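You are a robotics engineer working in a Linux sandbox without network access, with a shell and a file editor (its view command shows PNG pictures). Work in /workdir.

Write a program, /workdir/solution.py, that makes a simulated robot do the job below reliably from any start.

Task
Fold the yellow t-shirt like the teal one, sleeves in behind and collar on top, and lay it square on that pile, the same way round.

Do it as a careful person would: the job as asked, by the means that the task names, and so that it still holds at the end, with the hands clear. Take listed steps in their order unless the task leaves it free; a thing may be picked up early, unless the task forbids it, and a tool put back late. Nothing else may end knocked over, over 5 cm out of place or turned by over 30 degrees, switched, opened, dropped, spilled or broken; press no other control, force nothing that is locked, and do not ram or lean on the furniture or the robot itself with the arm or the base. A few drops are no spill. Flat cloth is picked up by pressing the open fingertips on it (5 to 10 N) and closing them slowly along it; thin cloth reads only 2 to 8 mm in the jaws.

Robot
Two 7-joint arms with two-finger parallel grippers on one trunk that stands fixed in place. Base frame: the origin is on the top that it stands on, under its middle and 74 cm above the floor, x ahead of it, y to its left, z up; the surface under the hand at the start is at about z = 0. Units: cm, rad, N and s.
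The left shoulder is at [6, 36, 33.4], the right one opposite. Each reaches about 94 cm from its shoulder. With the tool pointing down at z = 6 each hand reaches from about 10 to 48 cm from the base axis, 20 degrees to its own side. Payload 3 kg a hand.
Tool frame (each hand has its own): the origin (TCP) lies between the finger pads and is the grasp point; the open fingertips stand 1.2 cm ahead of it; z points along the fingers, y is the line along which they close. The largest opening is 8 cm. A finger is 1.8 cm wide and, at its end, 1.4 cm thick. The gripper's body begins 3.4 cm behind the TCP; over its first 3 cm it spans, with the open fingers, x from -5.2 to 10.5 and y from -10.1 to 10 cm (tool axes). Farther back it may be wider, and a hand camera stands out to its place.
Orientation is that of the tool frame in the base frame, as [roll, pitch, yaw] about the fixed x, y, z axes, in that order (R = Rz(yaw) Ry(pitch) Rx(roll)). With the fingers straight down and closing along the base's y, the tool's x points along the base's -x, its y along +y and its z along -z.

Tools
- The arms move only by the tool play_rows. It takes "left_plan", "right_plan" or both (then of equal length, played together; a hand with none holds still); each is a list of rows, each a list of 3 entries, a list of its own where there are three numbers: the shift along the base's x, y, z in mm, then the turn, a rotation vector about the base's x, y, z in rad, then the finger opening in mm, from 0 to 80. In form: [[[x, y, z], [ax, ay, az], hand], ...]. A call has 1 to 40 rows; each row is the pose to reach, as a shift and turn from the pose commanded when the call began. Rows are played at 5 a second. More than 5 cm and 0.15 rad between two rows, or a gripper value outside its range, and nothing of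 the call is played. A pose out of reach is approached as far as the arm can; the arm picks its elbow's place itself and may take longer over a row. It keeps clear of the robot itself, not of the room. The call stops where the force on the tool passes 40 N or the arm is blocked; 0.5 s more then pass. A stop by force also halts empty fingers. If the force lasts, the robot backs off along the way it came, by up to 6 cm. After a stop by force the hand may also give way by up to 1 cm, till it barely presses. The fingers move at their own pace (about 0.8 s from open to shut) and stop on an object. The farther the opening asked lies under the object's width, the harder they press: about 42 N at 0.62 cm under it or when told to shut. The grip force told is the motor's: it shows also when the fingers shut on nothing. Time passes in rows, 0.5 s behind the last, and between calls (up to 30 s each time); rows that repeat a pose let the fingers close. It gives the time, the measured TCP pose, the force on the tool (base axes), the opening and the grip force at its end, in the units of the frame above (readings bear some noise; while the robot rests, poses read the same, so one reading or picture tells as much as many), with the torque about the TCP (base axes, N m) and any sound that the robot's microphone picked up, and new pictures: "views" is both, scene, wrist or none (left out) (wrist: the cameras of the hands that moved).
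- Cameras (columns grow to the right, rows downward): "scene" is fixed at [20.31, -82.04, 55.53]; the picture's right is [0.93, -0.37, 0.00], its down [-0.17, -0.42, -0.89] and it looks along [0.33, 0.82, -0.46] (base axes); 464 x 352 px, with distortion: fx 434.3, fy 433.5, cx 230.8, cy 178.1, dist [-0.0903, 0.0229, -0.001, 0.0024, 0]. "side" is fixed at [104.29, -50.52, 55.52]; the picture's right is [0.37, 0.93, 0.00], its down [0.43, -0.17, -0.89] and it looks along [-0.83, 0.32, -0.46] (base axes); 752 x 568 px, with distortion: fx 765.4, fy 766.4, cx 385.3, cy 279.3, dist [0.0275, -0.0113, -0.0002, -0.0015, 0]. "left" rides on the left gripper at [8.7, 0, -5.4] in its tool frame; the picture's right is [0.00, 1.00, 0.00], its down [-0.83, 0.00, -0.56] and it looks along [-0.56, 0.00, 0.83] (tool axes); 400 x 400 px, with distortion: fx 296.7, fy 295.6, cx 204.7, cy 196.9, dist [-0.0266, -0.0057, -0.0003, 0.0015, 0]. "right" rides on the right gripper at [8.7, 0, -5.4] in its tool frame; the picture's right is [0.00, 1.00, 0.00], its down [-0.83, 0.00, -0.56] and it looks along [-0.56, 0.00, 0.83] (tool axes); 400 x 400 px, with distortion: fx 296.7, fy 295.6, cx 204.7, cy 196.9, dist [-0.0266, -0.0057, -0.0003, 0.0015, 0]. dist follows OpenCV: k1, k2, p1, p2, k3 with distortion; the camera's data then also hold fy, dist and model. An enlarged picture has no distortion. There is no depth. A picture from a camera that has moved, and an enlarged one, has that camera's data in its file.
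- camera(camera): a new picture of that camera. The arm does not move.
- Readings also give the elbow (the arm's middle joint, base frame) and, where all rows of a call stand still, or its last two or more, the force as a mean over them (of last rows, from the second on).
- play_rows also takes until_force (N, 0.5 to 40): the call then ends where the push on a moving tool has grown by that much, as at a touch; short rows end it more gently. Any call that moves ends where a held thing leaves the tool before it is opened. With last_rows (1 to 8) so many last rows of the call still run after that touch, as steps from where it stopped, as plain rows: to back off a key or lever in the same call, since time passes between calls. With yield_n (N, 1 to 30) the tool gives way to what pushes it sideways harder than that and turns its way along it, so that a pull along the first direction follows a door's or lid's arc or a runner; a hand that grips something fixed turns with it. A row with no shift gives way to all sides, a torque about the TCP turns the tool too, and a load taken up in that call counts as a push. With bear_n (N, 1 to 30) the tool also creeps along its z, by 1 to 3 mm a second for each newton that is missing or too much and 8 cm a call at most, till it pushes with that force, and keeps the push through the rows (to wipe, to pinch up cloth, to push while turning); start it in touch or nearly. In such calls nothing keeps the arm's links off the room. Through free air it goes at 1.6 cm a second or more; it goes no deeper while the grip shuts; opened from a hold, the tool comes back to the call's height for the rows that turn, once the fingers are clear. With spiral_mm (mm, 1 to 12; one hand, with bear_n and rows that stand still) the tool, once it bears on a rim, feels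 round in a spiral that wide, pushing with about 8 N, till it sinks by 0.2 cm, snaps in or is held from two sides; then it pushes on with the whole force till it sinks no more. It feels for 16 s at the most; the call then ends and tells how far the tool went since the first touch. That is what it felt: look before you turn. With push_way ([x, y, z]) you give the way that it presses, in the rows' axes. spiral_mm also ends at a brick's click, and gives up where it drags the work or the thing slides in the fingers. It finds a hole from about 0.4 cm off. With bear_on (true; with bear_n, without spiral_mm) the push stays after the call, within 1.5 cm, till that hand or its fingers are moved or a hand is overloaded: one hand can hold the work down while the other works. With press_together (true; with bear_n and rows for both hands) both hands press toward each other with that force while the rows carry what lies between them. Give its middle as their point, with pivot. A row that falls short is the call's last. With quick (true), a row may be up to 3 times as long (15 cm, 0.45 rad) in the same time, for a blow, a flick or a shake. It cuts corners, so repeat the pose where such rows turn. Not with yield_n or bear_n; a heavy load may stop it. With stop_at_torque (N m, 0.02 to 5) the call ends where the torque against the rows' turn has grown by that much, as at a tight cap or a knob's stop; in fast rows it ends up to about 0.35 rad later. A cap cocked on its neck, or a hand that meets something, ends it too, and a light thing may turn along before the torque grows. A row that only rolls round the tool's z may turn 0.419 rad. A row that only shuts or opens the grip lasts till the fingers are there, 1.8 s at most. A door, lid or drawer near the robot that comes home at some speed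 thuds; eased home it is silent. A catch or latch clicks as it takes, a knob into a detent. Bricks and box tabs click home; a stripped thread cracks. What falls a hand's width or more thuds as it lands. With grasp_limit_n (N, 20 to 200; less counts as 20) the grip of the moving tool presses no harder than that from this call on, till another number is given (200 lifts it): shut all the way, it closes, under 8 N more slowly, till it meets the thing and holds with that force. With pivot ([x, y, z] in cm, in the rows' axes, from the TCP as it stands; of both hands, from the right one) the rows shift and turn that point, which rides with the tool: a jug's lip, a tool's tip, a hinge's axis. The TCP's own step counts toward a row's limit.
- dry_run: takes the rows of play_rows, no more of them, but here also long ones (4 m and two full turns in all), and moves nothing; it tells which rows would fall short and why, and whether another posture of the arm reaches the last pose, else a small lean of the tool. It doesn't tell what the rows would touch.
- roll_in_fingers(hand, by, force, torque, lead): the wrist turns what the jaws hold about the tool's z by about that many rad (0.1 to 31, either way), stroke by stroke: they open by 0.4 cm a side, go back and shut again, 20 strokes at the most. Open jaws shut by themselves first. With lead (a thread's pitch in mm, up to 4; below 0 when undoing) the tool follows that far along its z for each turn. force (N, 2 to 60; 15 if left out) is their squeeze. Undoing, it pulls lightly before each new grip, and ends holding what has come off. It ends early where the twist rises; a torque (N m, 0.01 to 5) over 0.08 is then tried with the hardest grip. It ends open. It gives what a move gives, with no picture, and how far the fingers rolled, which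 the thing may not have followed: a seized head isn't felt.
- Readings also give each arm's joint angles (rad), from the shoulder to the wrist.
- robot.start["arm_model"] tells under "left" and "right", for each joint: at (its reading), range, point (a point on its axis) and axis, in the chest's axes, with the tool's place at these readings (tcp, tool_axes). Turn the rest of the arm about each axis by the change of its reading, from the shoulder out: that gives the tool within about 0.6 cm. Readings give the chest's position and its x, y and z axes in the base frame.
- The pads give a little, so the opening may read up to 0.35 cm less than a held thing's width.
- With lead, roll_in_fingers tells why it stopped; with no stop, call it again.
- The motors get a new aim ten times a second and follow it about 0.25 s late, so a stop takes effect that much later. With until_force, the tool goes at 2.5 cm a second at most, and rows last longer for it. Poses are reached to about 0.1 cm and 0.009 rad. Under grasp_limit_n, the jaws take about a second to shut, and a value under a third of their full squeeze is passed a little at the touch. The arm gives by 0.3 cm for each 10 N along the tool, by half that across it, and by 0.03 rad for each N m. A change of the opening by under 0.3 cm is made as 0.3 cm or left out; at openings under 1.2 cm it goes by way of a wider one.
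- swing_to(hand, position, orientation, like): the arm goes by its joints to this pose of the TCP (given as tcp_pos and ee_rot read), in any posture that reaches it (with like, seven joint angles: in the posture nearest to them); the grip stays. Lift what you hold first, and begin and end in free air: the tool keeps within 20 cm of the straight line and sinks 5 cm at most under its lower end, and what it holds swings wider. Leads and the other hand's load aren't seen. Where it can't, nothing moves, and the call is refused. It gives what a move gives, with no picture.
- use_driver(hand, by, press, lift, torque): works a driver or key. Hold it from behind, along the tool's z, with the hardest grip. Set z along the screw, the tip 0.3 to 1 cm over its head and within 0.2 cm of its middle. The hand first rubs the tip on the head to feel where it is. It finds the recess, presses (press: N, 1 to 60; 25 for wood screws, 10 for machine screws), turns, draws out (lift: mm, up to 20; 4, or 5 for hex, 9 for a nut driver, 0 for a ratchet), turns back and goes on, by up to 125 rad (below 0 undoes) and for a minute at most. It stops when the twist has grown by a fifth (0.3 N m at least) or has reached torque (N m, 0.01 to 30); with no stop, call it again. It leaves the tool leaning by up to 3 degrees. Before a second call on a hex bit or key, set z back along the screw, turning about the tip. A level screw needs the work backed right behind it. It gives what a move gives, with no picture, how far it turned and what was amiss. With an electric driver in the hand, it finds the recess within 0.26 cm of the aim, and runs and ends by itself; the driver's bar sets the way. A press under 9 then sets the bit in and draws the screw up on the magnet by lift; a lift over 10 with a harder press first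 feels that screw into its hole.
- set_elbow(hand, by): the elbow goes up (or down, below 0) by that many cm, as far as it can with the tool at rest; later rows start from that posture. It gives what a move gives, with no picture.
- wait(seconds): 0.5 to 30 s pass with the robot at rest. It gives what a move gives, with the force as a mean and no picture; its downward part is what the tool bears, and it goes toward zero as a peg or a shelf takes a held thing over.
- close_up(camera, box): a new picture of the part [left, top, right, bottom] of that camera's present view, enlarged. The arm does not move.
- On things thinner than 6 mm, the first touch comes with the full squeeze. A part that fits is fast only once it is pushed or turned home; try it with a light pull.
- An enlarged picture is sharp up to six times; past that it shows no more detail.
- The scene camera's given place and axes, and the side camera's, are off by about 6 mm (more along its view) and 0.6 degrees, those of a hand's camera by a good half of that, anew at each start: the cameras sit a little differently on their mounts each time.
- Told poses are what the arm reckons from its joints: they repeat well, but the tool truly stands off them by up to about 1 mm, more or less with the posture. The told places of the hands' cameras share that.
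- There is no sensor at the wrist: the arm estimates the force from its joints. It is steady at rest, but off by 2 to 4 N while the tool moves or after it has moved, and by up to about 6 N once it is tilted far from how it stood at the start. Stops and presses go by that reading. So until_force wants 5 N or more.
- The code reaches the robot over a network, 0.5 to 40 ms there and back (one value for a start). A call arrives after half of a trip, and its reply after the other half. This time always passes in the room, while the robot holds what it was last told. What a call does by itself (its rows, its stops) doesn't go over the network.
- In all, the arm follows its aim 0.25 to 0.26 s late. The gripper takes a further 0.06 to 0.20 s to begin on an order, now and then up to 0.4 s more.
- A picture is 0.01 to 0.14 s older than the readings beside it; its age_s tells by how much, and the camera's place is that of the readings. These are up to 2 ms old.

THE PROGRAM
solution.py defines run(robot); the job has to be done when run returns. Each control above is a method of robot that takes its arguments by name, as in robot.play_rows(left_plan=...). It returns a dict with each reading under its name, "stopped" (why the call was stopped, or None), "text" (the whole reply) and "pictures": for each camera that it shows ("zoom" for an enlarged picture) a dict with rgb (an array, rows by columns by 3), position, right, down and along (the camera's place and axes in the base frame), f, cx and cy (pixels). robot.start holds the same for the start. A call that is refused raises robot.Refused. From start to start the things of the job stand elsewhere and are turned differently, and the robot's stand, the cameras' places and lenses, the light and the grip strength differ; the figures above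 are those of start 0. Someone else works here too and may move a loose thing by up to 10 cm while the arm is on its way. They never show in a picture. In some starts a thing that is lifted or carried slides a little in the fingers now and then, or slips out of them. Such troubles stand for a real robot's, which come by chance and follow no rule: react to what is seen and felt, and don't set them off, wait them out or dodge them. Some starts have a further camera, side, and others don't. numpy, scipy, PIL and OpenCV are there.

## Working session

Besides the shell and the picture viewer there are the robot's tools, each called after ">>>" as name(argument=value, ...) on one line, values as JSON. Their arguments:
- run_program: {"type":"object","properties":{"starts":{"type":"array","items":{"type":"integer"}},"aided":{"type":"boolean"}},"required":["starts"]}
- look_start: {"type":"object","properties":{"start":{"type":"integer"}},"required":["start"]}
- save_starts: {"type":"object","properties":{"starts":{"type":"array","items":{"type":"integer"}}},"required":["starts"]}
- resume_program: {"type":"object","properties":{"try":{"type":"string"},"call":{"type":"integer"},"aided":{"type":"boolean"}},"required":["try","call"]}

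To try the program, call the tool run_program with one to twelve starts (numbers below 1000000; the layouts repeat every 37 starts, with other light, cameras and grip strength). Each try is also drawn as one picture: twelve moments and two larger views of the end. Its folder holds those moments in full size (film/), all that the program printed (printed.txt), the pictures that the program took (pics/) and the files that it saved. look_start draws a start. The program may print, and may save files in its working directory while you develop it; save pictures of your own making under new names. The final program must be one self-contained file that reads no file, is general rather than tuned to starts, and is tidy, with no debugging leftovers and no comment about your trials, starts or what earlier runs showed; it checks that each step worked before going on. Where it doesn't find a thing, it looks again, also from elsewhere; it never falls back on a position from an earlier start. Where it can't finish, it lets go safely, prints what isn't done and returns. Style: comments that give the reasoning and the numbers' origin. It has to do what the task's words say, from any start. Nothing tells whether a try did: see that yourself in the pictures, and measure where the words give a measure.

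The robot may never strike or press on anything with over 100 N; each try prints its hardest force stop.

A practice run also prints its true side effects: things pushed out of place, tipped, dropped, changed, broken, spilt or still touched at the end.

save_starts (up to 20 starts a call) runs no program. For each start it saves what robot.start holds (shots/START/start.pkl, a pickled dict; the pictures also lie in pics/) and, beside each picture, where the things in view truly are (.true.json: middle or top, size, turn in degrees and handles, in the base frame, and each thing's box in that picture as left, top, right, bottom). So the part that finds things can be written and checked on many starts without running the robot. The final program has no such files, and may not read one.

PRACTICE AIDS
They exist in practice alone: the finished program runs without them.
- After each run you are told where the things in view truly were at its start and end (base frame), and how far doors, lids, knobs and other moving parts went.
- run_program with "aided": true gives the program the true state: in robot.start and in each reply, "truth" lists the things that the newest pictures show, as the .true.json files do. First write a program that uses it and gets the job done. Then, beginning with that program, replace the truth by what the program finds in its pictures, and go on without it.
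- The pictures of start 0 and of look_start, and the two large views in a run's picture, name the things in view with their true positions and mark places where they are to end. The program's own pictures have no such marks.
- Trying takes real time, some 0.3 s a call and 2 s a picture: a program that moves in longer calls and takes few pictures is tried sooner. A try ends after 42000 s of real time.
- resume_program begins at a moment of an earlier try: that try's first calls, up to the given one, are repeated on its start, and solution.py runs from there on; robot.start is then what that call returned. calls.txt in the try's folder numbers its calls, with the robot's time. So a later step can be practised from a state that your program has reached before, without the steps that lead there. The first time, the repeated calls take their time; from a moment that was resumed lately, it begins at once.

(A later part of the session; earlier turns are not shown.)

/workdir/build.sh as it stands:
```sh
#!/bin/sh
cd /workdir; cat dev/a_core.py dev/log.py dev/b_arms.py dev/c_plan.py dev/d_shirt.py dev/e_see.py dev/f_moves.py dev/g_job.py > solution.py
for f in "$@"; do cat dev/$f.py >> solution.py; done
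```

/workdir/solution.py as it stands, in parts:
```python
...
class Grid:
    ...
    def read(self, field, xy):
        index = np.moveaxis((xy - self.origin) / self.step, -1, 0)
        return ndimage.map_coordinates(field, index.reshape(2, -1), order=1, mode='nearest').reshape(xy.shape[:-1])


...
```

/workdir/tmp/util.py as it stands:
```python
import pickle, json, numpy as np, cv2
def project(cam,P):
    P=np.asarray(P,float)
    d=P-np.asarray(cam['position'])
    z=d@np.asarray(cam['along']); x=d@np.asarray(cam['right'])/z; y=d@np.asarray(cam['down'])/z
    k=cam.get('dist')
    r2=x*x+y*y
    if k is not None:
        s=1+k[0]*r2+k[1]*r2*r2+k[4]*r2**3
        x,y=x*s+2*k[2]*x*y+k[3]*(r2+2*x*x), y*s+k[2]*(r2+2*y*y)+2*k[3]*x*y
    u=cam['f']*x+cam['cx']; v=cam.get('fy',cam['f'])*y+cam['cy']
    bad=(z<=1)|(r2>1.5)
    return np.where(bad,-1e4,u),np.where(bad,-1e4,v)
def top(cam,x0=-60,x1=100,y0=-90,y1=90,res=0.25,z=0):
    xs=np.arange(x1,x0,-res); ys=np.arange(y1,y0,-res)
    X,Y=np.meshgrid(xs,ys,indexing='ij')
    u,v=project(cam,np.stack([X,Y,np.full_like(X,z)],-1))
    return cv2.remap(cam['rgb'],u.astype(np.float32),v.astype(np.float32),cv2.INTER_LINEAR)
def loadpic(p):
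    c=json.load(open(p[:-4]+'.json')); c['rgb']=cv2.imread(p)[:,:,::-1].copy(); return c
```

```bash
cd /workdir && cat dev/g_job.py dev/x7.py dev/air.py; cat tmp/lg.py tmp/watch.py
```

```text
class Job(Worker):
    def __init__(self, robot):
        super().__init__(robot)
        self.stage, self.centre, self.heading, self.berth = 'open', None, 0.0, None
        self.known_sites, self.let_go = {}, []
        self.shakes = self.side_lays = 0

    def sites(self, kind, hand):
        if kind not in self.known_sites:
            self.known_sites[kind] = find_sites(self.room, LAYS[kind], dict(cone=10, wide=18, side=30)[kind])
            LOG('sites', kind, {h: [round(float(s.total), 1) for s in v[:3]] for h, v in self.known_sites[kind].items()})
        return self.known_sites[kind][hand]

    def survey(self):
        self.swing({h: camera_pose(np.array([33, 24 * SIDE[h], 72]), [40, 24 * SIDE[h]]) for h in HANDS})
        pics = [self.arms.picture(h) for h in HANDS]
        LOG.truth(LOG.last, 'SURVEY')
        pile = min((find_pile([pic], (35, 28 * SIDE[h])) for h, pic in zip(HANDS, pics)), key=lambda f: f[0])[1]
        self.room = Room(*find_table(pics), pile)
        LOG('room', self.room.edges, pile.origin, round(np.degrees(pile.angle)))
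        shape = max((Shape(pics, (35, y), self.cloth_height) for y in (-20, 25)), key=lambda s: s.area)
        self.centre = shape.points.mean(0)
        return shape

    def cloth_height(self, xy):
        return self.room.height(xy) + dict(strip=1.0, packet=1.5, placed=1.2).get(self.stage, 0.5)

    def see_shirt(self):
        for _ in range(2):
            shape = Shape(self.look(self.centre), self.centre, self.cloth_height)
            LOG.truth(LOG.last, 'LOOK ' + self.stage)
            if shape.area < 100:
                return self.survey()
            before, self.centre = self.centre, shape.points.mean(0)
            if length(self.centre - before) < 15:
                break
        LOG('area', round(shape.area), 'red', len(shape.red))
        return shape

    def inset(self, usual):
        return usual + 0.5 * min(self.empty_pinches, 3)

    def carry_plan(self, hand, grips, tracks, cost, note, **options):
        a, b = carried(hand, *grips, *tracks)
        cost += 0.3 * worry(self.room.off_robot(swept(a[1:5], b[1:5])).min()) + 0.003 * length(a[4] - a[1])
        return Plan(self.room, facing(hand, a, b), [h for h in HANDS if h not in self.holding], cost, note, **options)

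    def shake_out(self, shape, spot, heading, by_hem=False):
        plans = []
        for holder in self.holding or HANDS:
            sleeve_hand = OTHER[holder] if by_hem else holder
            later = sum(min([site.total for site in self.sites(kind, sleeve_hand)] + [20]) for kind in ('wide', 'side'))
            for site in self.sites('cone', holder)[:6]:
                high, low = site.frame(site.lay.a[:2])
                middle = [middle_yaw(holder, xy) for xy in (spot, high)]
                h0, h1 = middle + wrap(np.array([heading, site.frame.angle + np.pi]) - middle)
                track = [(*spot, h0), (*(spot + 0.15 * (high - spot))[:2], max(24, spot[2]), h0), (*(spot + high)[:2] / 2, 50, (h0 + h1) / 2),
                         (*high[:2], 55, h1), (*low, h1)]
                plans.append(Plan(self.room, {holder: track}, {holder} - self.holding, site.cost + 0.5 * later, (site.frame, sleeve_hand),
                                  (0,) if self.holding else TWISTS[:5] + (np.pi,)))
        stops, (frame, sleeve_hand) = self.take(shape, plans, 28, 0.1)
        self.stage, self.centre, self.let_go = 'open', frame([0, 15]), []
        self.shakes, self.side_lays = self.shakes + 1, 0
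        self.move(*stops)

        holder, = self.holding
        held = self.arms.now(holder)[:3]
        shape = Shape(self.watch(OTHER[holder], frame([0, 6]), 40), frame([0, 6]), self.cloth_height)
        LOG.truth(LOG.last, 'WATCH cone')
        points = shape.grid.xy[shape.depth > self.inset(1.0)]
        points = points[(length(points - frame([0, 4])) < 20) & (self.room.footing(points) > 1)]
        if not len(points):
            raise Setback('the trailing tip is out of reach')
        grips = {holder: held, OTHER[holder]: self.room.spot(points[length(points - held[:2]).argmax()])}
        plans = [self.carry_plan(sleeve_hand, (grips[sleeve_hand], grips[OTHER[sleeve_hand]]), map(site.frame, (site.lay.a, site.lay.b)), site.cost, site)
                 for site in self.sites('wide', sleeve_hand)]
        stops, site = self.take(shape, plans)
        LOG('WIDE', site.frame.origin, round(np.degrees(site.frame.angle)), 'sleeve hand', sleeve_hand, 'laycost', site.lay.cost)
        self.centre = site.frame([0, -15])
        self.let_go = self.carry_and_lay(stops, feel=2.0)

    def side_grips(self, shape, top, corners):
        folded = shape.inside(top([13, -6.5])) < 0
        x = FOLD - 1.3 * folded
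        shoulder = top([x, np.clip(shape.extent(top, 1, [x], 1)[0], -4, -1) - self.inset(1.4)])
        expected = top([FOLD if folded else 16.3, -43])
        clean = [c for c in corners if c.flaw < 0.8 and length(c.apex - expected) < 6 and not folded]
        if clean:
            across, along = sorted(clean[0].edges, key=lambda edge: edge @ top.axes[0])
            hem_x = HEM_X
            hem = clean[0].apex + (16.3 - hem_x) * across + self.inset(1.4) * along
            span = length(hem - shoulder) + STRETCH
        else:
            near = [tip for tip in self.let_go if length(tip - expected) < 15] + [expected]
            hem = shape.tip(near[0], top.axes[0] - top.axes[1], 7, self.room, self.inset(1.15))
            hem_x, span = FOLD if folded else HEM_CORNER[0], 38.3
        if hem is None or min(self.room.footing(shoulder), self.room.footing(hem)) < 0.7:
            return None
        points = [SHOULDER, (hem_x, SHOULDER[1] - np.sqrt(span ** 2 - (hem_x - FOLD) ** 2))]
        LOG('  side', top.sign, 'clean', bool(clean), 'folded', folded, 'chord', length(hem - shoulder), 'seen', top.local(shoulder), top.local(hem))
        return (self.room.spot(shoulder), self.room.spot(hem)), points, 0 if clean else 2 if folded else 1

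    def lay_on_side(self, shape, tops, corners):
        options = []
        for flaw, top in tops:
            found = self.side_grips(shape, top, corners)
            if not found:
                continue
            grips, points, rough = found
            face_up = self.face_up(shape, top)
            for hand in HANDS:
                if direction(grips[0] - grips[1])[1] * SIDE[hand] < -0.75:
                    continue
                for site in self.sites('side', hand):
                    flips = site.frame.sign != top.sign
                    further = 1 if face_up != flips else 2 if not flips or rough == 2 else 0.7 * rough
                    cost = site.cost + 0.8 * further + 1.2 * rough + 2 * flaw
                    options.append((cost - site.cost + site.total, hand, grips, points, cost, (site, rough, flips and rough < 2)))
        plans = [self.carry_plan(hand, grips, map(note[0].frame, side_tracks(note[0].lay.drag, points)), cost, note, twist_cost=0.4)
                 for _, hand, grips, points, cost, note in sorted(options, key=lambda o: o[0])[:36]]
        if not plans:
            raise NoWay('no shoulder and hem to take')
        stops, (site, rough, flap_on_top) = self.take(shape, plans)
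        self.berth, self.centre, self.stage = site.frame, site.frame([-3, -20]), 'side' if flap_on_top else 'open'
        self.side_lays += 1
        LOG('SIDE berth', site.frame([0, -21.5]), round(np.degrees(site.frame.angle)), site.frame.sign, 'drag', site.lay.drag, 'rough', rough, 'flap on top', flap_on_top)
        self.let_go = self.carry_and_lay(stops, feel=0.8 if rough else 0)

    def face_up(self, shape, top):
        contrast = neckline_contrast(shape, top)
        LOG('  face', contrast, len(shape.red))
        return contrast > 0.025 or len(shape.red) > 25

    def open_out(self, shape):
        tops = find_tops(shape)
        corners = [c for c in shape.corners() if all(length(c.apex - top(CUFF)) > 11 for _, top in tops)]
        LOG('tops', [(round(f, 2), t.sign) for f, t in tops], 'corners', [(round(float(c.flaw), 2), c.apex.round(1).tolist()) for c in corners[:4]])
        if tops and self.side_lays < 6:
            try:
                return self.lay_on_side(shape, tops, corners)
            except NoWay as why:
                LOG('NoWay', why)
        lobes = shape.lobes()
        if not self.shakes:
            lobes = sorted((lobe for lobe in lobes[1:] if lobe[0] > 0.8 * lobes[1][0]), key=lambda lobe: length(lobe[1] - lobes[0][1])) + lobes
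        grips = [(c.apex + self.inset(1.3) * sum(c.edges), bearing(sum(c.edges)), True) for c in corners if c.flaw < 0.8]
        grips += [(top(CUFF), bearing(top([0, -25]) - top(CUFF)), False) for flaw, top in tops if flaw < 0.37]
        grips += [(spot + self.inset(0) * unit(heading), heading, False) for _, spot, heading in lobes]
        for spot, heading, by_hem in [grip for grip in grips if self.room.footing(grip[0]) > 1.2][:4]:
            try:
                LOG('CONE', spot, 'by hem', by_hem)
                return self.shake_out(shape, self.room.spot(spot), heading, by_hem)
            except NoWay:
                if self.holding:
                    raise
        raise Setback('no part of the shirt is in reach')

    def both_ways(self, a, b):
        return [Plan(self.room, facing(hand, a, b), twist_cost=0.3) for hand in HANDS]

    def fold_far_side(self, shape):
        far = [top for flaw, top in find_tops(shape) if top.sign != self.berth.sign and flaw < 0.45]
        if not far or self.face_up(shape, far[0]):
            return False
        flaw, frame = fit(shape, FLAT_SIDE, far[0])
        near = -shape.extent(frame, 0, np.arange(-39, -5, 3), -1)
        bottom = shape.extent(frame, 1, np.arange(-6, 14, 3), -1)
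        cuff = shape.tip(far[0](CUFF), frame.axes[0] + 0.15 * frame.axes[1], 3.5, self.room, self.inset(1.15))
        hem = shape.tip(frame(HEM_CORNER), frame.axes[0] - frame.axes[1], 6, self.room, self.inset(1.15))
        worst = max(flaw / 0.45, abs(near - FOLD).max() / 1.5, abs(bottom + 43).max() / 2)
        LOG('half-laid flaw', flaw, 'worst', worst, 'near', near.round(1), 'bottom', bottom.round(1), 'far', shape.extent(frame, 0, np.arange(-39, -20, 3), 1).round(1))
        if cuff is None or hem is None or worst > 1 + 0.25 * max(self.side_lays - 1, 0):
            return False
        tracks = []
        for spot, edge, end_z in ((cuff, near[-4:].mean(), 3.5), (hem, near[:4].mean(), 3.0)):
            (x, y), z = frame.local(spot), self.room.spot(spot)[2]
            fold = FOLD + 0.4 + 0.7 * (FOLD - edge)
            tracks.append(frame(arc((x, y), (2 * fold - x - 0.5 * (z - 1.5), y), z, end_z)))
        stops, _ = self.take(shape, self.both_ways(*tracks), 28)
        self.stage, self.centre, self.heading = 'strip', frame([0, -21]), frame.angle
        self.move(*at_speed(stops, 14))
        self.release(HANDS)
        return True

    def box(self, shape):
        middle, _, degrees = cv2.minAreaRect(shape.outline.astype(np.float32))
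        return Frame(middle, min(np.radians(degrees + 90 * np.arange(4)), key=lambda a: abs(wrap(a - self.heading))))

    def fold_in_half(self, shape):
        frame = self.box(shape)
        ys = np.arange(-17, 16, 3.0)
        slope, shift = np.polyfit(ys, (shape.extent(frame, 0, ys, 1) + shape.extent(frame, 0, ys, -1)) / 2, 1)
        frame = Frame(frame([shift, 0]), frame.angle - np.arctan(slope))
        frame = Frame(frame([0, shape.extent(frame, 1, [0], 1)[0] + 1.3]), frame.angle)
        flaw, collar = fit(shape, COLLAR, frame)
        ys = np.arange(-39, -5, 3)
        edges = np.array([way * shape.extent(frame, 0, ys, way) for way in (1, -1)])
        xs = np.array([1, -1]) * (edges[:, 0].mean() - self.inset(1.6)) + (edges[0, 0] - edges[1, 0]) / 2
        bottom = shape.extent(frame, 1, xs, -1)
        LOG('strip collar', flaw, frame.local(collar.origin), wrap(collar.angle - frame.angle), 'edges', edges.round(1), 'bottom', bottom)
        if flaw > 0.4 or abs(frame.local(collar.origin)[0]) > 2 or abs(edges - FOLD).max() > 2.5 or abs(bottom + 43).max() > 4:
            return False
        tracks = []
        for x, y in zip(xs, bottom + self.inset(1.6)):
            tracks.append(frame(arc((x, y), (x, min(-2 * 22.9 - y, -2.5 - self.inset(1.6))), 1.5, 4.2)))
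        stops, _ = self.take(shape, self.both_ways(*tracks), 34, 0.3)
        self.stage, self.centre, self.heading = 'packet', frame([0, -11]), frame.angle
        self.move(*at_speed(stops, 16))
        self.release(HANDS)
        return True

    def transfer(self, shape):
        flaw, frame = fit(shape, PILE_OUTLINE, self.box(shape))
        local = frame.local(shape.outline)
        size = np.ptp(local, axis=0)
        LOG('packet flaw', flaw, 'size', size, 'min', local.min(0), 'widths',
            (shape.extent(frame, 0, range(-9, 9, 3), 1) - shape.extent(frame, 0, range(-9, 9, 3), -1)).round(1))
        if abs(size - 2 * PILE_HALF[::-1]).max() > 4.5:
            return False
        hand = min(HANDS, key=lambda h: length(self.room.pile.origin - BASE[h]))
        self.swing({OTHER[hand]: PARKED[OTHER[hand]][0]})
        flaw, pile = find_pile(self.watch(hand, self.room.pile.origin, 46), self.room.pile.origin)
        LOG.truth(LOG.last, 'WATCH pile')
        LOG('pile', flaw, pile and (pile.origin.round(1), round(np.degrees(pile.angle), 1)))
        pile = self.room.pile = pile if flaw < 0.5 else self.room.pile
        opening, inset, drag, last_z = TRANSFER
        grip = shape.extent(frame, 1, [0], -1)[0] + self.inset(inset)
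        hang = local[:, 1].max() - grip
        lift = frame([(0, grip, 1.5), (0, grip + 3, 13), (0, grip + 10, 31)])
        lay = pile([(0, grip + y, PILE_TOP + z) for y, z in ((hang + drag + 3, hang + 5), (0.5 * (hang + drag), 0.5 * hang + 1.5), (4, 6), (0, last_z))])
        plans = []
        for turn in wrap(pile.angle + np.pi - frame.angle) + 2 * np.pi * np.array([-1, 0, 1]):
            way = [np.append(lift[-1] + t * (lay[0] - lift[-1]), frame.angle + t * turn) for t in (0.33, 0.67)]
            track = np.vstack([np.c_[lift, [frame.angle] * 3], way, np.c_[lay, [frame.angle + turn] * 4]])
            plans += [Plan(self.room, {hand: track}, [hand], abs(tilt) + 0.05 * abs(turn), (turn, tilt), (np.pi / 2, -np.pi / 2), 0, [(tilt, 0)])
                      for tilt in (0, 0.2, -0.2, -0.35, -0.55) if abs(turn) < 5.5]
        stops, note = self.take(shape, plans, opening, 1.0)
        LOG('TRANSFER', np.array(note), TRANSFER)
        self.stage, self.centre = 'placed', pile.origin
        self.move(*at_speed(stops[:2], 16), *at_speed(stops[2:5], 20))
        LOG.shot(self.arms, 'HANG', 'scene', hand)
        self.move(*at_speed(stops[5:6], 15), *at_speed(stops[6:], 11))
        LOG.shot(self.arms, 'DOWN', hand)
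        self.release([hand], opening)
        shape = Shape(self.watch(hand, pile.origin, 46), pile.origin, PILE_TOP + 1.2)
        LOG.truth(LOG.last, 'WATCH END')
        local = pile.local(shape.outline)
        LOG('placed', local.min(0), local.max(0), 'fit', [(round(f, 2), pile.local(t.origin).round(1).tolist(), round(float(wrap(t.angle - pile.angle)), 2)) for f, t in find_folded(shape)[:2]])
        return True

    def recover(self):
        self.holding = {h for h in self.holding if self.arms.width(h) > 0.08}
        high = [h for h in self.holding if self.arms.now(h)[2] > 12]
        keeper = max(high, key=lambda h: self.room.free(self.arms.now(h)[:2]), default=None)
        self.release([h for h in HANDS if h != keeper and self.arms.grip[h] < 50])
        if keeper:
            now = self.arms.now(keeper)
            self.shake_out(None, now[:3], now[3])

    def run(self):
        shape = self.survey()
        steps = dict(side=self.fold_far_side, strip=self.fold_in_half, packet=self.transfer)
        setbacks = 0
        while self.arms.reading['time_s'] < TIME[self.stage != 'open'] and setbacks < 8:
            try:
                if shape is None:
                    self.recover()
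                elif self.stage == 'open' or not steps[self.stage](shape):
                    self.stage = 'open'
                    self.open_out(shape)
                if self.stage == 'placed':
                    return
                shape = self.see_shirt()
            except Setback as why:
                LOG('SETBACK', why)
                setbacks, shape = setbacks + 1, None
        self.release(list(self.holding))


def run(robot):
    global HEM_X, STRETCH, TRANSFER, TIME
    k = STARTS.index(START) if START in STARTS else START
    HEM_X = (FOLD, FOLD, 15.0)[k % 3]
    STRETCH = (0.6, 1.2)[k // 3 % 2]
    TRANSFER = ((40, 1.3, 3, 2.8), (40, 1.3, 7, 2.8), (34, 1.0, 3, 2.4), (46, 1.5, 5, 3.2))[k % 4]
    TIME = (290, 370)
    LOG('variant', HEM_X, STRETCH, TRANSFER)
    try:
        Job(robot).run()
    except Exception:
        import traceback
        LOG('FAILED', traceback.format_exc()[-900:])


STARTS = []


# ---- practice only: a virtual shirt, to test the arms' motions without waking the cloth ----
import sys
def _stack():
    fr=sys._getframe(1); names={}
    while fr: names.setdefault(fr.f_code.co_name,fr.f_locals); fr=fr.f_back
    return names
class Virtual:
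    poly=None; red=None; n=0; job=None
def _pic(arms,h):
    p=arms.now(h); M=attitude(p).as_matrix(); room=Virtual.job.room
    c=dict(position=p[:3]+M@[8.7,0,-5.4],right=M@[0,1,0],down=M@[-.829,0,-.56],along=M@[-.56,0,.829],f=296.7,cx=200,cy=200)
    v,u=np.indices((400,400)); d=c['along']+((u-c['cx'])/c['f'])[...,None]*c['right']+((v-c['cy'])/c['f'])[...,None]*c['down']
    im=np.zeros((400,400,3),np.uint8); im[:]=(90,120,95)
    def fill(poly,z,col,where=None):
        Q=(c['position']+d*((z-c['position'][2])/np.minimum(d[...,2:],-1e-3)))[...,:2]
        m=np.zeros((1000,1000),np.uint8); cv2.fillPoly(m,[np.int32(np.round((np.array(poly)+90)*5*8))],1,shift=3)
        q=((Q+90)*5).astype(np.float32); hit=cv2.remap(m,q[...,0],q[...,1],cv2.INTER_NEAREST)>0
        if where: hit&=where(Q)
        im[hit]=col
    fill(room.pile(PILE_OUTLINE),3.8,(40,120,125))
    for poly,col in ((Virtual.poly,(190,160,50)),(Virtual.red,(200,40,30))):
        if poly is not None:
            fill(poly,0.6,col,lambda Q:room.off_pile(Q)>-0.5); fill(poly,4.7,col,lambda Q:room.off_pile(Q)<1)
    return dict(c,rgb=im)
_picture,_release,_width,_survey=Arms.picture,Worker.release,Arms.width,Job.survey
def picture(self,camera):
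    if Virtual.poly is None: return _picture(self,camera)
    LOG.last={}; names=_stack()
    if 'shake_out' in names and 'watch' in names:
        Virtual.poly,Virtual.red=names['shake_out']['frame']([(-5,0),(5,2),(4,30),(-4,30)]),None
    return _pic(self,camera)
def release(self,hands,opening=32):
    _release(self,hands,opening); names=_stack(); H=HALF_OUTLINE; V=Virtual
    if 'recover' in names or V.poly is None: return
    red=[(-2,-12),(2,-12),(2,-16),(-2,-16)]; V.red=None
    if 'shake_out' in names:
        site=names['shake_out']['site']; f=site.frame; V.n+=1; short=site.lay.a[0,1]+32+(14-0)*0
        short=site.lay.pinches[0,1]+26
        if START%3==0 and V.n==1: V.poly=f([(-16,-30+short),(16,-30+short),(16,-14),(23,1),(-23,1),(-16,-14)])
        else:
            pts=np.r_[H[6:0:-1],H[:10]*[-1,1]]-[4,-27]; pts=np.c_[pts@[0.785,0.62],short-pts@[-0.62,0.785]]
            V.poly=f(np.r_[[(24.5,1),(24.5,-3)],pts[1:],[(-24.5,-1),(-24.5,1)]]); V.up=START%2==0
            if V.up: V.red=f([(3,-10),(7,-10),(7,-6),(3,-6)])
    elif 'lay_on_side' in names:
        F=self.berth; V.poly=F(np.r_[H*[-1,1],[(9.45,-43),(9.45,-2.2)],H[4::-1]]); V.up=V.up!=names['lay_on_side']['flap_on_top']
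        if V.up: V.red=F(red)
    elif 'fold_far_side' in names:
        V.poly=names['fold_far_side']['frame'](mirrored(np.r_[H[:5],[(9.45,-2.2),(9.45,-43)]]))
    elif 'fold_in_half' in names:
        f=names['fold_in_half']['frame']; V.poly=Frame(f([0,-11.3]),f.angle)(PILE_OUTLINE)
    elif 'transfer' in names: V.poly=self.room.pile(PILE_OUTLINE)
def survey(self):
    if Virtual.poly is not None: return Shape(self.look(self.centre),self.centre,0.5)
    shape=_survey(self); Virtual.job=self
    if hasattr(self.arms.robot,'mock'): Virtual.poly=shape.outline; return shape
    c=shape.points.mean(0); h=min(HANDS,key=lambda h:length(c-BASE[h])); room=self.room
    self.swing({OTHER[h]:PARKED[OTHER[h]][0]}); yaw=middle_yaw(h,c)
    self.arms.swing(h,pose(c,20,yaw)); self.arms.move({h:pose(c,6,yaw,grip=80)},{h:pose(c,2.5,yaw,grip=80),'speed':8},{h:pose(c,2.5,yaw)})
    k=np.argmin(room.edges-c@room.ways.T+100*((room.ways@(c-BASE[h]))<0)+100*(room.ways@(room.pile.origin-c)>15)); out=c+room.ways[k]*(room.edges[k]-c@room.ways[k]+20)
    self.arms.move({h:pose(c,30,yaw)},{h:pose(out,30,yaw)},{h:pose(out,30,yaw,grip=80)}); self.arms.reading=self.arms.robot.wait(seconds=1)
    LOG('DROPPED'); Virtual.poly=shape.outline
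    return shape
Arms.picture,Worker.release,Job.survey=picture,release,survey
Arms.width=lambda self,h:max(_width(self,h),0.3)
Shape.still_at=lambda *a:True
Log.shot=lambda *a:None
import sys,re
for f in sys.argv[1:]:
    print('==',f)
    for l in open(f+'/log.txt'):
        l=l.rstrip()
        l=re.sub(r' real=\d+','',l); l=re.sub(r', -?0\.0, -?0\.0\]',']',l); l=re.sub(r' F\[[^\]]*\]','',l); l=l.replace(', ',',').replace("{'views': 'wrist'}",'').replace("{'views': 'both'}",'').replace("{'bear_n': 7,'push_way': [0,0,-1]}",'BEAR'); l=re.sub(r'<[^>]*>','',l); l=l.replace('np.float64','')
        print(l[:230])
import sys,glob,os,re,ast,numpy as np,cv2
sys.path.insert(0,'/workdir/dev'); sys.path.insert(0,'/workdir/tmp')
from a_core import *
import util
def entries(d,pat):
    out=[];last=None
    for l in open(d+'/log.txt'):
        m=re.match(r'(.*) PICS (\d+)',l)
        if m and re.search(pat,m.group(1)): last=[m.group(1),m.group(2),None]; out.append(last)
        elif m: last=None
        m=re.match(r'(.*) TRUTH (\[\[.*\]\]) neck (\[.*?\])',l)
        if m and last: last[2]=ast.literal_eval(m.group(2))+[ast.literal_eval(m.group(3))]
    keep=[]
    for e in out:
        if keep and e[2] and keep[-1][2] and abs(np.array(e[2])-keep[-1][2]).max()<1.0 and e[0]==keep[-1][0]: continue
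        keep.append(e)
    return keep
def view(a,c,half,n,z=0.5):
    res=2*half/n; g=(np.arange(n)*res-half)
    P=np.array(c)+(-g)[:,None,None]*unit(0.)+g[None,:,None]*unit(-np.pi/2)
    u,v=project(a,np.dstack([P,np.full((n,n),z)])); im=cv2.remap(a['rgb'],u,v,cv2.INTER_CUBIC)
    ok=im.sum(-1)>0
    return np.ascontiguousarray(np.clip(im*(170/np.percentile(im[ok],85)),0,255).astype(np.uint8))
def load(d,num):
    return [util.loadpic(f) for k in (num,'%03d'%(int(num)-1)) for f in glob.glob(f'{d}/pics/{k}_*.png') if 'left' in f or 'right' in f]
if __name__=='__main__':
    pat,cols,n=sys.argv[1],int(sys.argv[2]),int(sys.argv[3]); half=float(os.environ.get('HALF',32))
    ims=[]
    for d in sys.argv[4:]:
        for tag,num,tr in entries(d,pat):
            for a in load(d,num)[:1]:
                z=5.5 if 'END' in tag else 0.5
                g=Grid((35,-5),60,0.5); m=largest(g.sample(a,is_yellow(a['rgb']),z)>0.5); p=g.xy[m]; c=(p.max(0)+p.min(0))/2 if len(p) else np.array((35,0))
                im=view(a,c,half,n,z); cv2.putText(im,d.split('_start')[1]+' '+num+' '+tag.split()[-1],(4,14),0,0.5,(255,255,255))
                for name,q in zip(('H2','H1','S1','S2','N'),tr or []):
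                    u,v=int((half-(q[1]-c[1]))*n/2/half),int((half-(q[0]-c[0]))*n/2/half)
                    col=(255,0,255) if q[2]<4 and q[2]>-1 else (0,255,255)
                    cv2.circle(im,(u,v),2,col,-1); cv2.putText(im,name,(u+3,v-3),0,0.35,col)
                ims.append(im)
    ims+=[np.zeros_like(ims[0])]*(-len(ims)%cols)
    cv2.imwrite('/workdir/tmp/a.png',np.vstack([np.hstack(ims[i:i+cols]) for i in range(0,len(ims),cols)])[:,:,::-1])
```

```bash
cd /workdir && ./build.sh x7 air && python -c "import ast;ast.parse(open('solution.py').read())"
```

```text
(no output)
```

>>> run_program(starts=[1,2,5,6,8,10,13,16,23,34,0,3], aided=true)

```text
start 1: the program ran to its end; ended at 212 s after 117 calls; force stops 0; side effects: child tee on the floor; picture: runs/015_start1/film.png
truly, at the start (base frame, cm): yellow t-shirt middle [27.6, 32.4, 2.8], its own corners (two of the hem, then the upper outer ends) [[31.4, 27.1, 0.2], [34.7, 35.6, 0.2], [34.1, 39.6, 0.1], [25.8, 23.3, 0.1]], the middle of its top edge [21.2, 40.4, 0.2], 21% lying open; folded teal t-shirt middle [50.1, 17.4, 3.1], turned 53.0 degrees; folded white t-shirt middle [49.6, 16.8, 1.0], turned 50.0 degrees
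truly, at the end (base frame, cm): yellow t-shirt middle [35.6, 66.0, -71.1], its own corners (two of the hem, then the upper outer ends) [[34.2, 63.8, -73.8], [30.7, 64.6, -71.8], [40.1, 76.0, -73.9], [30.2, 57.9, -73.9]], the middle of its top edge [40.2, 70.4, -73.8], 17% lying open; folded teal t-shirt middle [50.1, 17.4, 3.1], turned 53.0 degrees; folded white t-shirt middle [49.6, 16.8, 1.0], turned 50.0 degrees

start 2: the program ran to its end; ended at 392 s after 358 calls; force stops 1, the hardest at 40 N; side effects: child tee on the floor; picture: runs/015_start2/film.png
truly, at the start (base frame, cm): yellow t-shirt middle [25.2, 30.7, 2.8], its own corners (two of the hem, then the upper outer ends) [[27.8, 24.7, 0.2], [32.8, 32.3, 0.2], [33.0, 36.4, 0.1], [21.6, 22.2, 0.1]], the middle of its top edge [20.6, 39.8, 0.2], 21% lying open; folded teal t-shirt middle [43.6, 10.8, 3.1], turned 43.0 degrees; folded white t-shirt middle [43.6, 10.7, 1.0], turned 40.0 degrees
truly, at the end (base frame, cm): yellow t-shirt middle [38.0, 47.4, -70.9], its own corners (two of the hem, then the upper outer ends) [[40.8, 42.3, -73.9], [46.7, 41.2, -73.8], [44.4, 49.7, -70.9], [31.0, 49.2, -73.9]], the middle of its top edge [40.4, 53.9, -73.7], 17% lying open; folded teal t-shirt middle [43.6, 10.8, 3.1], turned 43.0 degrees; folded white t-shirt middle [43.6, 10.7, 1.0], turned 40.0 degrees

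start 5: the program ran to its end; ended at 248 s after 103 calls; force stops 0; side effects: none; picture: runs/015_start5/film.png
truly, at the start (base frame, cm): yellow t-shirt middle [32.6, 47.5, 2.8], its own corners (two of the hem, then the upper outer ends) [[35.8, 41.8, 0.2], [39.9, 50.0, 0.2], [39.6, 54.1, 0.1], [30.0, 38.5, 0.1]], the middle of its top edge [26.9, 55.9, 0.2], 20% lying open; folded teal t-shirt middle [57.5, 30.2, 3.1], turned 50.0 degrees; folded white t-shirt middle [57.1, 29.8, 1.0], turned 47.0 degrees
truly, at the end (base frame, cm): yellow t-shirt middle [60.9, 22.5, 2.5], its own corners (two of the hem, then the upper outer ends) [[68.5, 16.4, -13.5], [61.7, 14.5, 2.7], [45.6, 40.6, 0.9], [70.9, 13.3, -7.9]], the middle of its top edge [57.3, 21.3, 6.1], 24% lying open; folded teal t-shirt middle [58.1, 30.1, 3.1], turned 51.0 degrees; folded white t-shirt middle [57.2, 29.7, 1.0], turned 48.0 degrees

start 6: the program ran to its end; ended at 344 s after 154 calls; force stops 0; side effects: none; picture: runs/015_start6/film.png
truly, at the start (base frame, cm): yellow t-shirt middle [32.5, 49.1, 2.8], its own corners (two of the hem, then the upper outer ends) [[36.4, 43.9, 0.2], [39.4, 52.6, 0.2], [38.7, 56.6, 0.1], [31.0, 39.9, 0.1]], the middle of its top edge [25.8, 56.8, 0.2], 20% lying open; folded teal t-shirt middle [58.5, 31.6, 3.1], turned 48.0 degrees; folded white t-shirt middle [58.2, 31.2, 1.0], turned 45.0 degrees
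truly, at the end (base frame, cm): yellow t-shirt middle [58.4, 22.8, 2.5], its own corners (two of the hem, then the upper outer ends) [[66.9, 12.8, -11.9], [60.5, 16.4, 4.8], [46.7, 40.9, 0.1], [69.9, 13.0, -5.4]], the middle of its top edge [52.7, 21.5, 3.3], 29% lying open; folded teal t-shirt middle [58.5, 31.6, 3.1], turned 48.0 degrees; folded white t-shirt middle [58.2, 31.2, 1.0], turned 45.0 degrees

start 8: the program ran to its end; ended at 192 s after 77 calls; force stops 0; side effects: child tee on the floor; picture: runs/015_start8/film.png
truly, at the start (base frame, cm): yellow t-shirt middle [28.3, 37.1, 2.8], its own corners (two of the hem, then the upper outer ends) [[33.0, 32.5, 0.2], [34.7, 41.6, 0.2], [33.3, 45.4, 0.1], [28.2, 27.8, 0.1]], the middle of its top edge [20.5, 43.8, 0.2], 20% lying open; folded teal t-shirt middle [46.7, 14.3, 3.1], turned 51.0 degrees; folded white t-shirt middle [46.2, 13.8, 1.0], turned 48.0 degrees
truly, at the end (base frame, cm): yellow t-shirt middle [37.4, 61.9, -70.8], its own corners (two of the hem, then the upper outer ends) [[46.2, 59.3, -73.8], [32.3, 65.6, -73.4], [29.2, 61.9, -67.5], [38.4, 56.9, -73.9]], the middle of its top edge [30.9, 69.5, -73.8], 16% lying open; folded teal t-shirt middle [46.9, 14.0, 3.1], turned 51.0 degrees; folded white t-shirt middle [46.3, 13.7, 1.0], turned 48.0 degrees

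start 10: the program ran to its end; ended at 309 s after 122 calls; force stops 7, the hardest at 51 N; side effects: child tee on the floor; picture: runs/015_start10/film.png
truly, at the start (base frame, cm): yellow t-shirt middle [36.5, 50.5, 2.8], its own corners (two of the hem, then the upper outer ends) [[37.0, 43.9, 0.2], [44.2, 49.7, 0.2], [45.7, 53.4, 0.1], [30.3, 43.5, 0.1]], the middle of its top edge [35.0, 60.5, 0.2], 20% lying open; folded teal t-shirt middle [52.2, 26.6, 3.1], turned 55.0 degrees; folded white t-shirt middle [51.6, 25.9, 1.0], turned 53.0 degrees
truly, at the end (base frame, cm): yellow t-shirt middle [69.5, 11.5, -71.7], its own corners (two of the hem, then the upper outer ends) [[59.8, 21.3, -73.9], [68.0, 6.4, -73.5], [79.5, 1.5, -73.5], [67.5, 14.7, -73.9]], the middle of its top edge [71.1, 4.4, -73.9], 26% lying open; folded teal t-shirt middle [50.6, 30.4, 3.1], turned 58.0 degrees; folded white t-shirt middle [50.1, 29.4, 1.0], turned 56.0 degrees

start 13: the program ran to its end; ended at 388 s after 259 calls; force stops 0; side effects: child tee on the floor; picture: runs/015_start13/film.png
truly, at the start (base frame, cm): yellow t-shirt middle [30.2, 34.6, 2.8], its own corners (two of the hem, then the upper outer ends) [[33.5, 29.0, 0.2], [37.5, 37.3, 0.2], [37.1, 41.3, 0.1], [27.7, 25.6, 0.1]], the middle of its top edge [24.4, 42.9, 0.2], 21% lying open; folded teal t-shirt middle [45.7, 11.0, 3.1], turned 49.0 degrees; folded white t-shirt middle [45.3, 10.6, 1.0], turned 47.0 degrees
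truly, at the end (base frame, cm): yellow t-shirt middle [46.3, 50.0, -71.4], its own corners (two of the hem, then the upper outer ends) [[40.0, 43.7, -71.9], [50.4, 49.4, -73.9], [57.2, 57.7, -73.9], [44.6, 48.3, -73.9]], the middle of its top edge [50.9, 57.0, -73.8], 21% lying open; folded teal t-shirt middle [45.7, 11.0, 3.1], turned 49.0 degrees; folded white t-shirt middle [45.3, 10.6, 1.0], turned 47.0 degrees

start 16: the program ran to its end; ended at 185 s after 106 calls; force stops 1, the hardest at 40 N; side effects: child tee on the floor; picture: runs/015_start16/film.png
truly, at the start (base frame, cm): yellow t-shirt middle [27.8, 33.8, 2.8], its own corners (two of the hem, then the upper outer ends) [[32.0, 28.8, 0.2], [34.5, 37.6, 0.2], [33.5, 41.6, 0.1], [26.8, 24.5, 0.1]], the middle of its top edge [20.7, 41.1, 0.2], 20% lying open; folded teal t-shirt middle [48.5, 16.6, 3.1], turned 46.0 degrees; folded white t-shirt middle [48.4, 16.2, 1.0], turned 43.0 degrees
truly, at the end (base frame, cm): yellow t-shirt middle [39.2, 65.7, -71.6], its own corners (two of the hem, then the upper outer ends) [[31.4, 58.6, -69.0], [40.1, 68.2, -73.9], [50.5, 72.6, -72.6], [32.3, 63.6, -73.9]], the middle of its top edge [38.1, 76.3, -72.8], 24% lying open; folded teal t-shirt middle [48.5, 16.6, 3.1], turned 46.0 degrees; folded white t-shirt middle [48.4, 16.2, 1.0], turned 43.0 degrees

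start 23: the program ran to its end; ended at 216 s after 85 calls; force stops 1, the hardest at 40 N; side effects: child tee on the floor; picture: runs/015_start23/film.png
truly, at the start (base frame, cm): yellow t-shirt middle [33.4, 34.7, 2.8], its own corners (two of the hem, then the upper outer ends) [[36.4, 28.9, 0.2], [40.8, 37.0, 0.2], [40.7, 41.0, 0.1], [30.4, 25.9, 0.1]], the middle of its top edge [28.0, 43.4, 0.2], 20% lying open; folded teal t-shirt middle [49.2, 17.6, 3.1], turned 52.0 degrees; folded white t-shirt middle [48.7, 17.1, 1.0], turned 49.0 degrees
truly, at the end (base frame, cm): yellow t-shirt middle [35.3, 66.7, -70.8], its own corners (two of the hem, then the upper outer ends) [[31.9, 64.0, -73.8], [39.1, 68.9, -73.9], [45.3, 75.5, -72.9], [26.6, 60.0, -64.8]], the middle of its top edge [34.9, 74.2, -73.4], 18% lying open; folded teal t-shirt middle [49.2, 17.6, 3.1], turned 52.0 degrees; folded white t-shirt middle [48.7, 17.1, 1.0], turned 49.0 degrees

start 34: the program ran to its end; ended at 379 s after 213 calls; force stops 1, the hardest at 40 N; side effects: child tee on the floor; picture: runs/015_start34/film.png
truly, at the start (base frame, cm): yellow t-shirt middle [26.8, 39.0, 2.8], its own corners (two of the hem, then the upper outer ends) [[27.7, 32.5, 0.2], [34.5, 38.7, 0.2], [35.8, 42.6, 0.1], [21.0, 31.7, 0.1]], the middle of its top edge [24.7, 49.0, 0.2], 20% lying open; folded teal t-shirt middle [44.2, 18.1, 3.1], turned 49.0 degrees; folded white t-shirt middle [43.7, 17.8, 1.0], turned 46.0 degrees
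truly, at the end (base frame, cm): yellow t-shirt middle [39.5, 64.4, -71.6], its own corners (two of the hem, then the upper outer ends) [[34.8, 55.1, -73.8], [43.6, 54.3, -73.3], [48.1, 63.7, -72.2], [34.9, 65.0, -73.9]], the middle of its top edge [42.1, 65.5, -73.7], 22% lying open; folded teal t-shirt middle [44.2, 18.1, 3.1], turned 49.0 degrees; folded white t-shirt middle [43.7, 17.8, 1.0], turned 46.0 degrees

start 0: the program ran to its end; ended at 315 s after 126 calls; force stops 5, the hardest at 40 N; side effects: none; picture: runs/015_start0/film.png
truly, at the start (base frame, cm): yellow t-shirt middle [46.7, -24.5, 2.8], its own corners (two of the hem, then the upper outer ends) [[40.4, -26.3, 0.2], [47.5, -32.2, 0.2], [51.5, -32.9, 0.1], [38.7, -19.8, 0.1]], the middle of its top edge [56.3, -21.0, 0.2], 21% lying open; folded teal t-shirt middle [27.4, -47.6, 3.1], turned -47.0 degrees; folded white t-shirt middle [27.2, -47.6, 1.0], turned -50.0 degrees
truly, at the end (base frame, cm): yellow t-shirt middle [56.3, -41.7, 1.6], its own corners (two of the hem, then the upper outer ends) [[64.8, -23.0, 0.2], [65.7, -47.6, -1.2], [36.7, -53.2, 0.1], [51.5, -37.8, 0.1]], the middle of its top edge [55.2, -41.3, 0.7], 33% lying open

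start 3: the program ran to its end; ended at 298 s after 124 calls; force stops 6, the hardest at 54 N; side effects: none; picture: runs/015_start3/film.png
truly, at the start (base frame, cm): yellow t-shirt middle [49.6, -27.9, 2.8], its own corners (two of the hem, then the upper outer ends) [[44.3, -31.7, 0.2], [52.9, -34.9, 0.2], [57.0, -34.2, 0.1], [40.4, -26.2, 0.1]], the middle of its top edge [57.4, -21.3, 0.2], 21% lying open; folded teal t-shirt middle [33.9, -52.0, 3.1], turned -48.0 degrees; folded white t-shirt middle [33.8, -52.1, 1.0], turned -51.0 degrees
truly, at the end (base frame, cm): yellow t-shirt middle [55.7, -41.1, 2.4], its own corners (two of the hem, then the upper outer ends) [[55.7, -30.4, 0.2], [63.6, -44.4, 4.0], [32.6, -51.3, 5.3], [68.8, -26.2, 0.1]], the middle of its top edge [57.4, -47.0, 2.3], 32% lying open; folded teal t-shirt middle [33.9, -52.0, 3.1], turned -48.0 degrees; folded white t-shirt middle [33.8, -52.1, 1.0], turned -51.0 degrees
```

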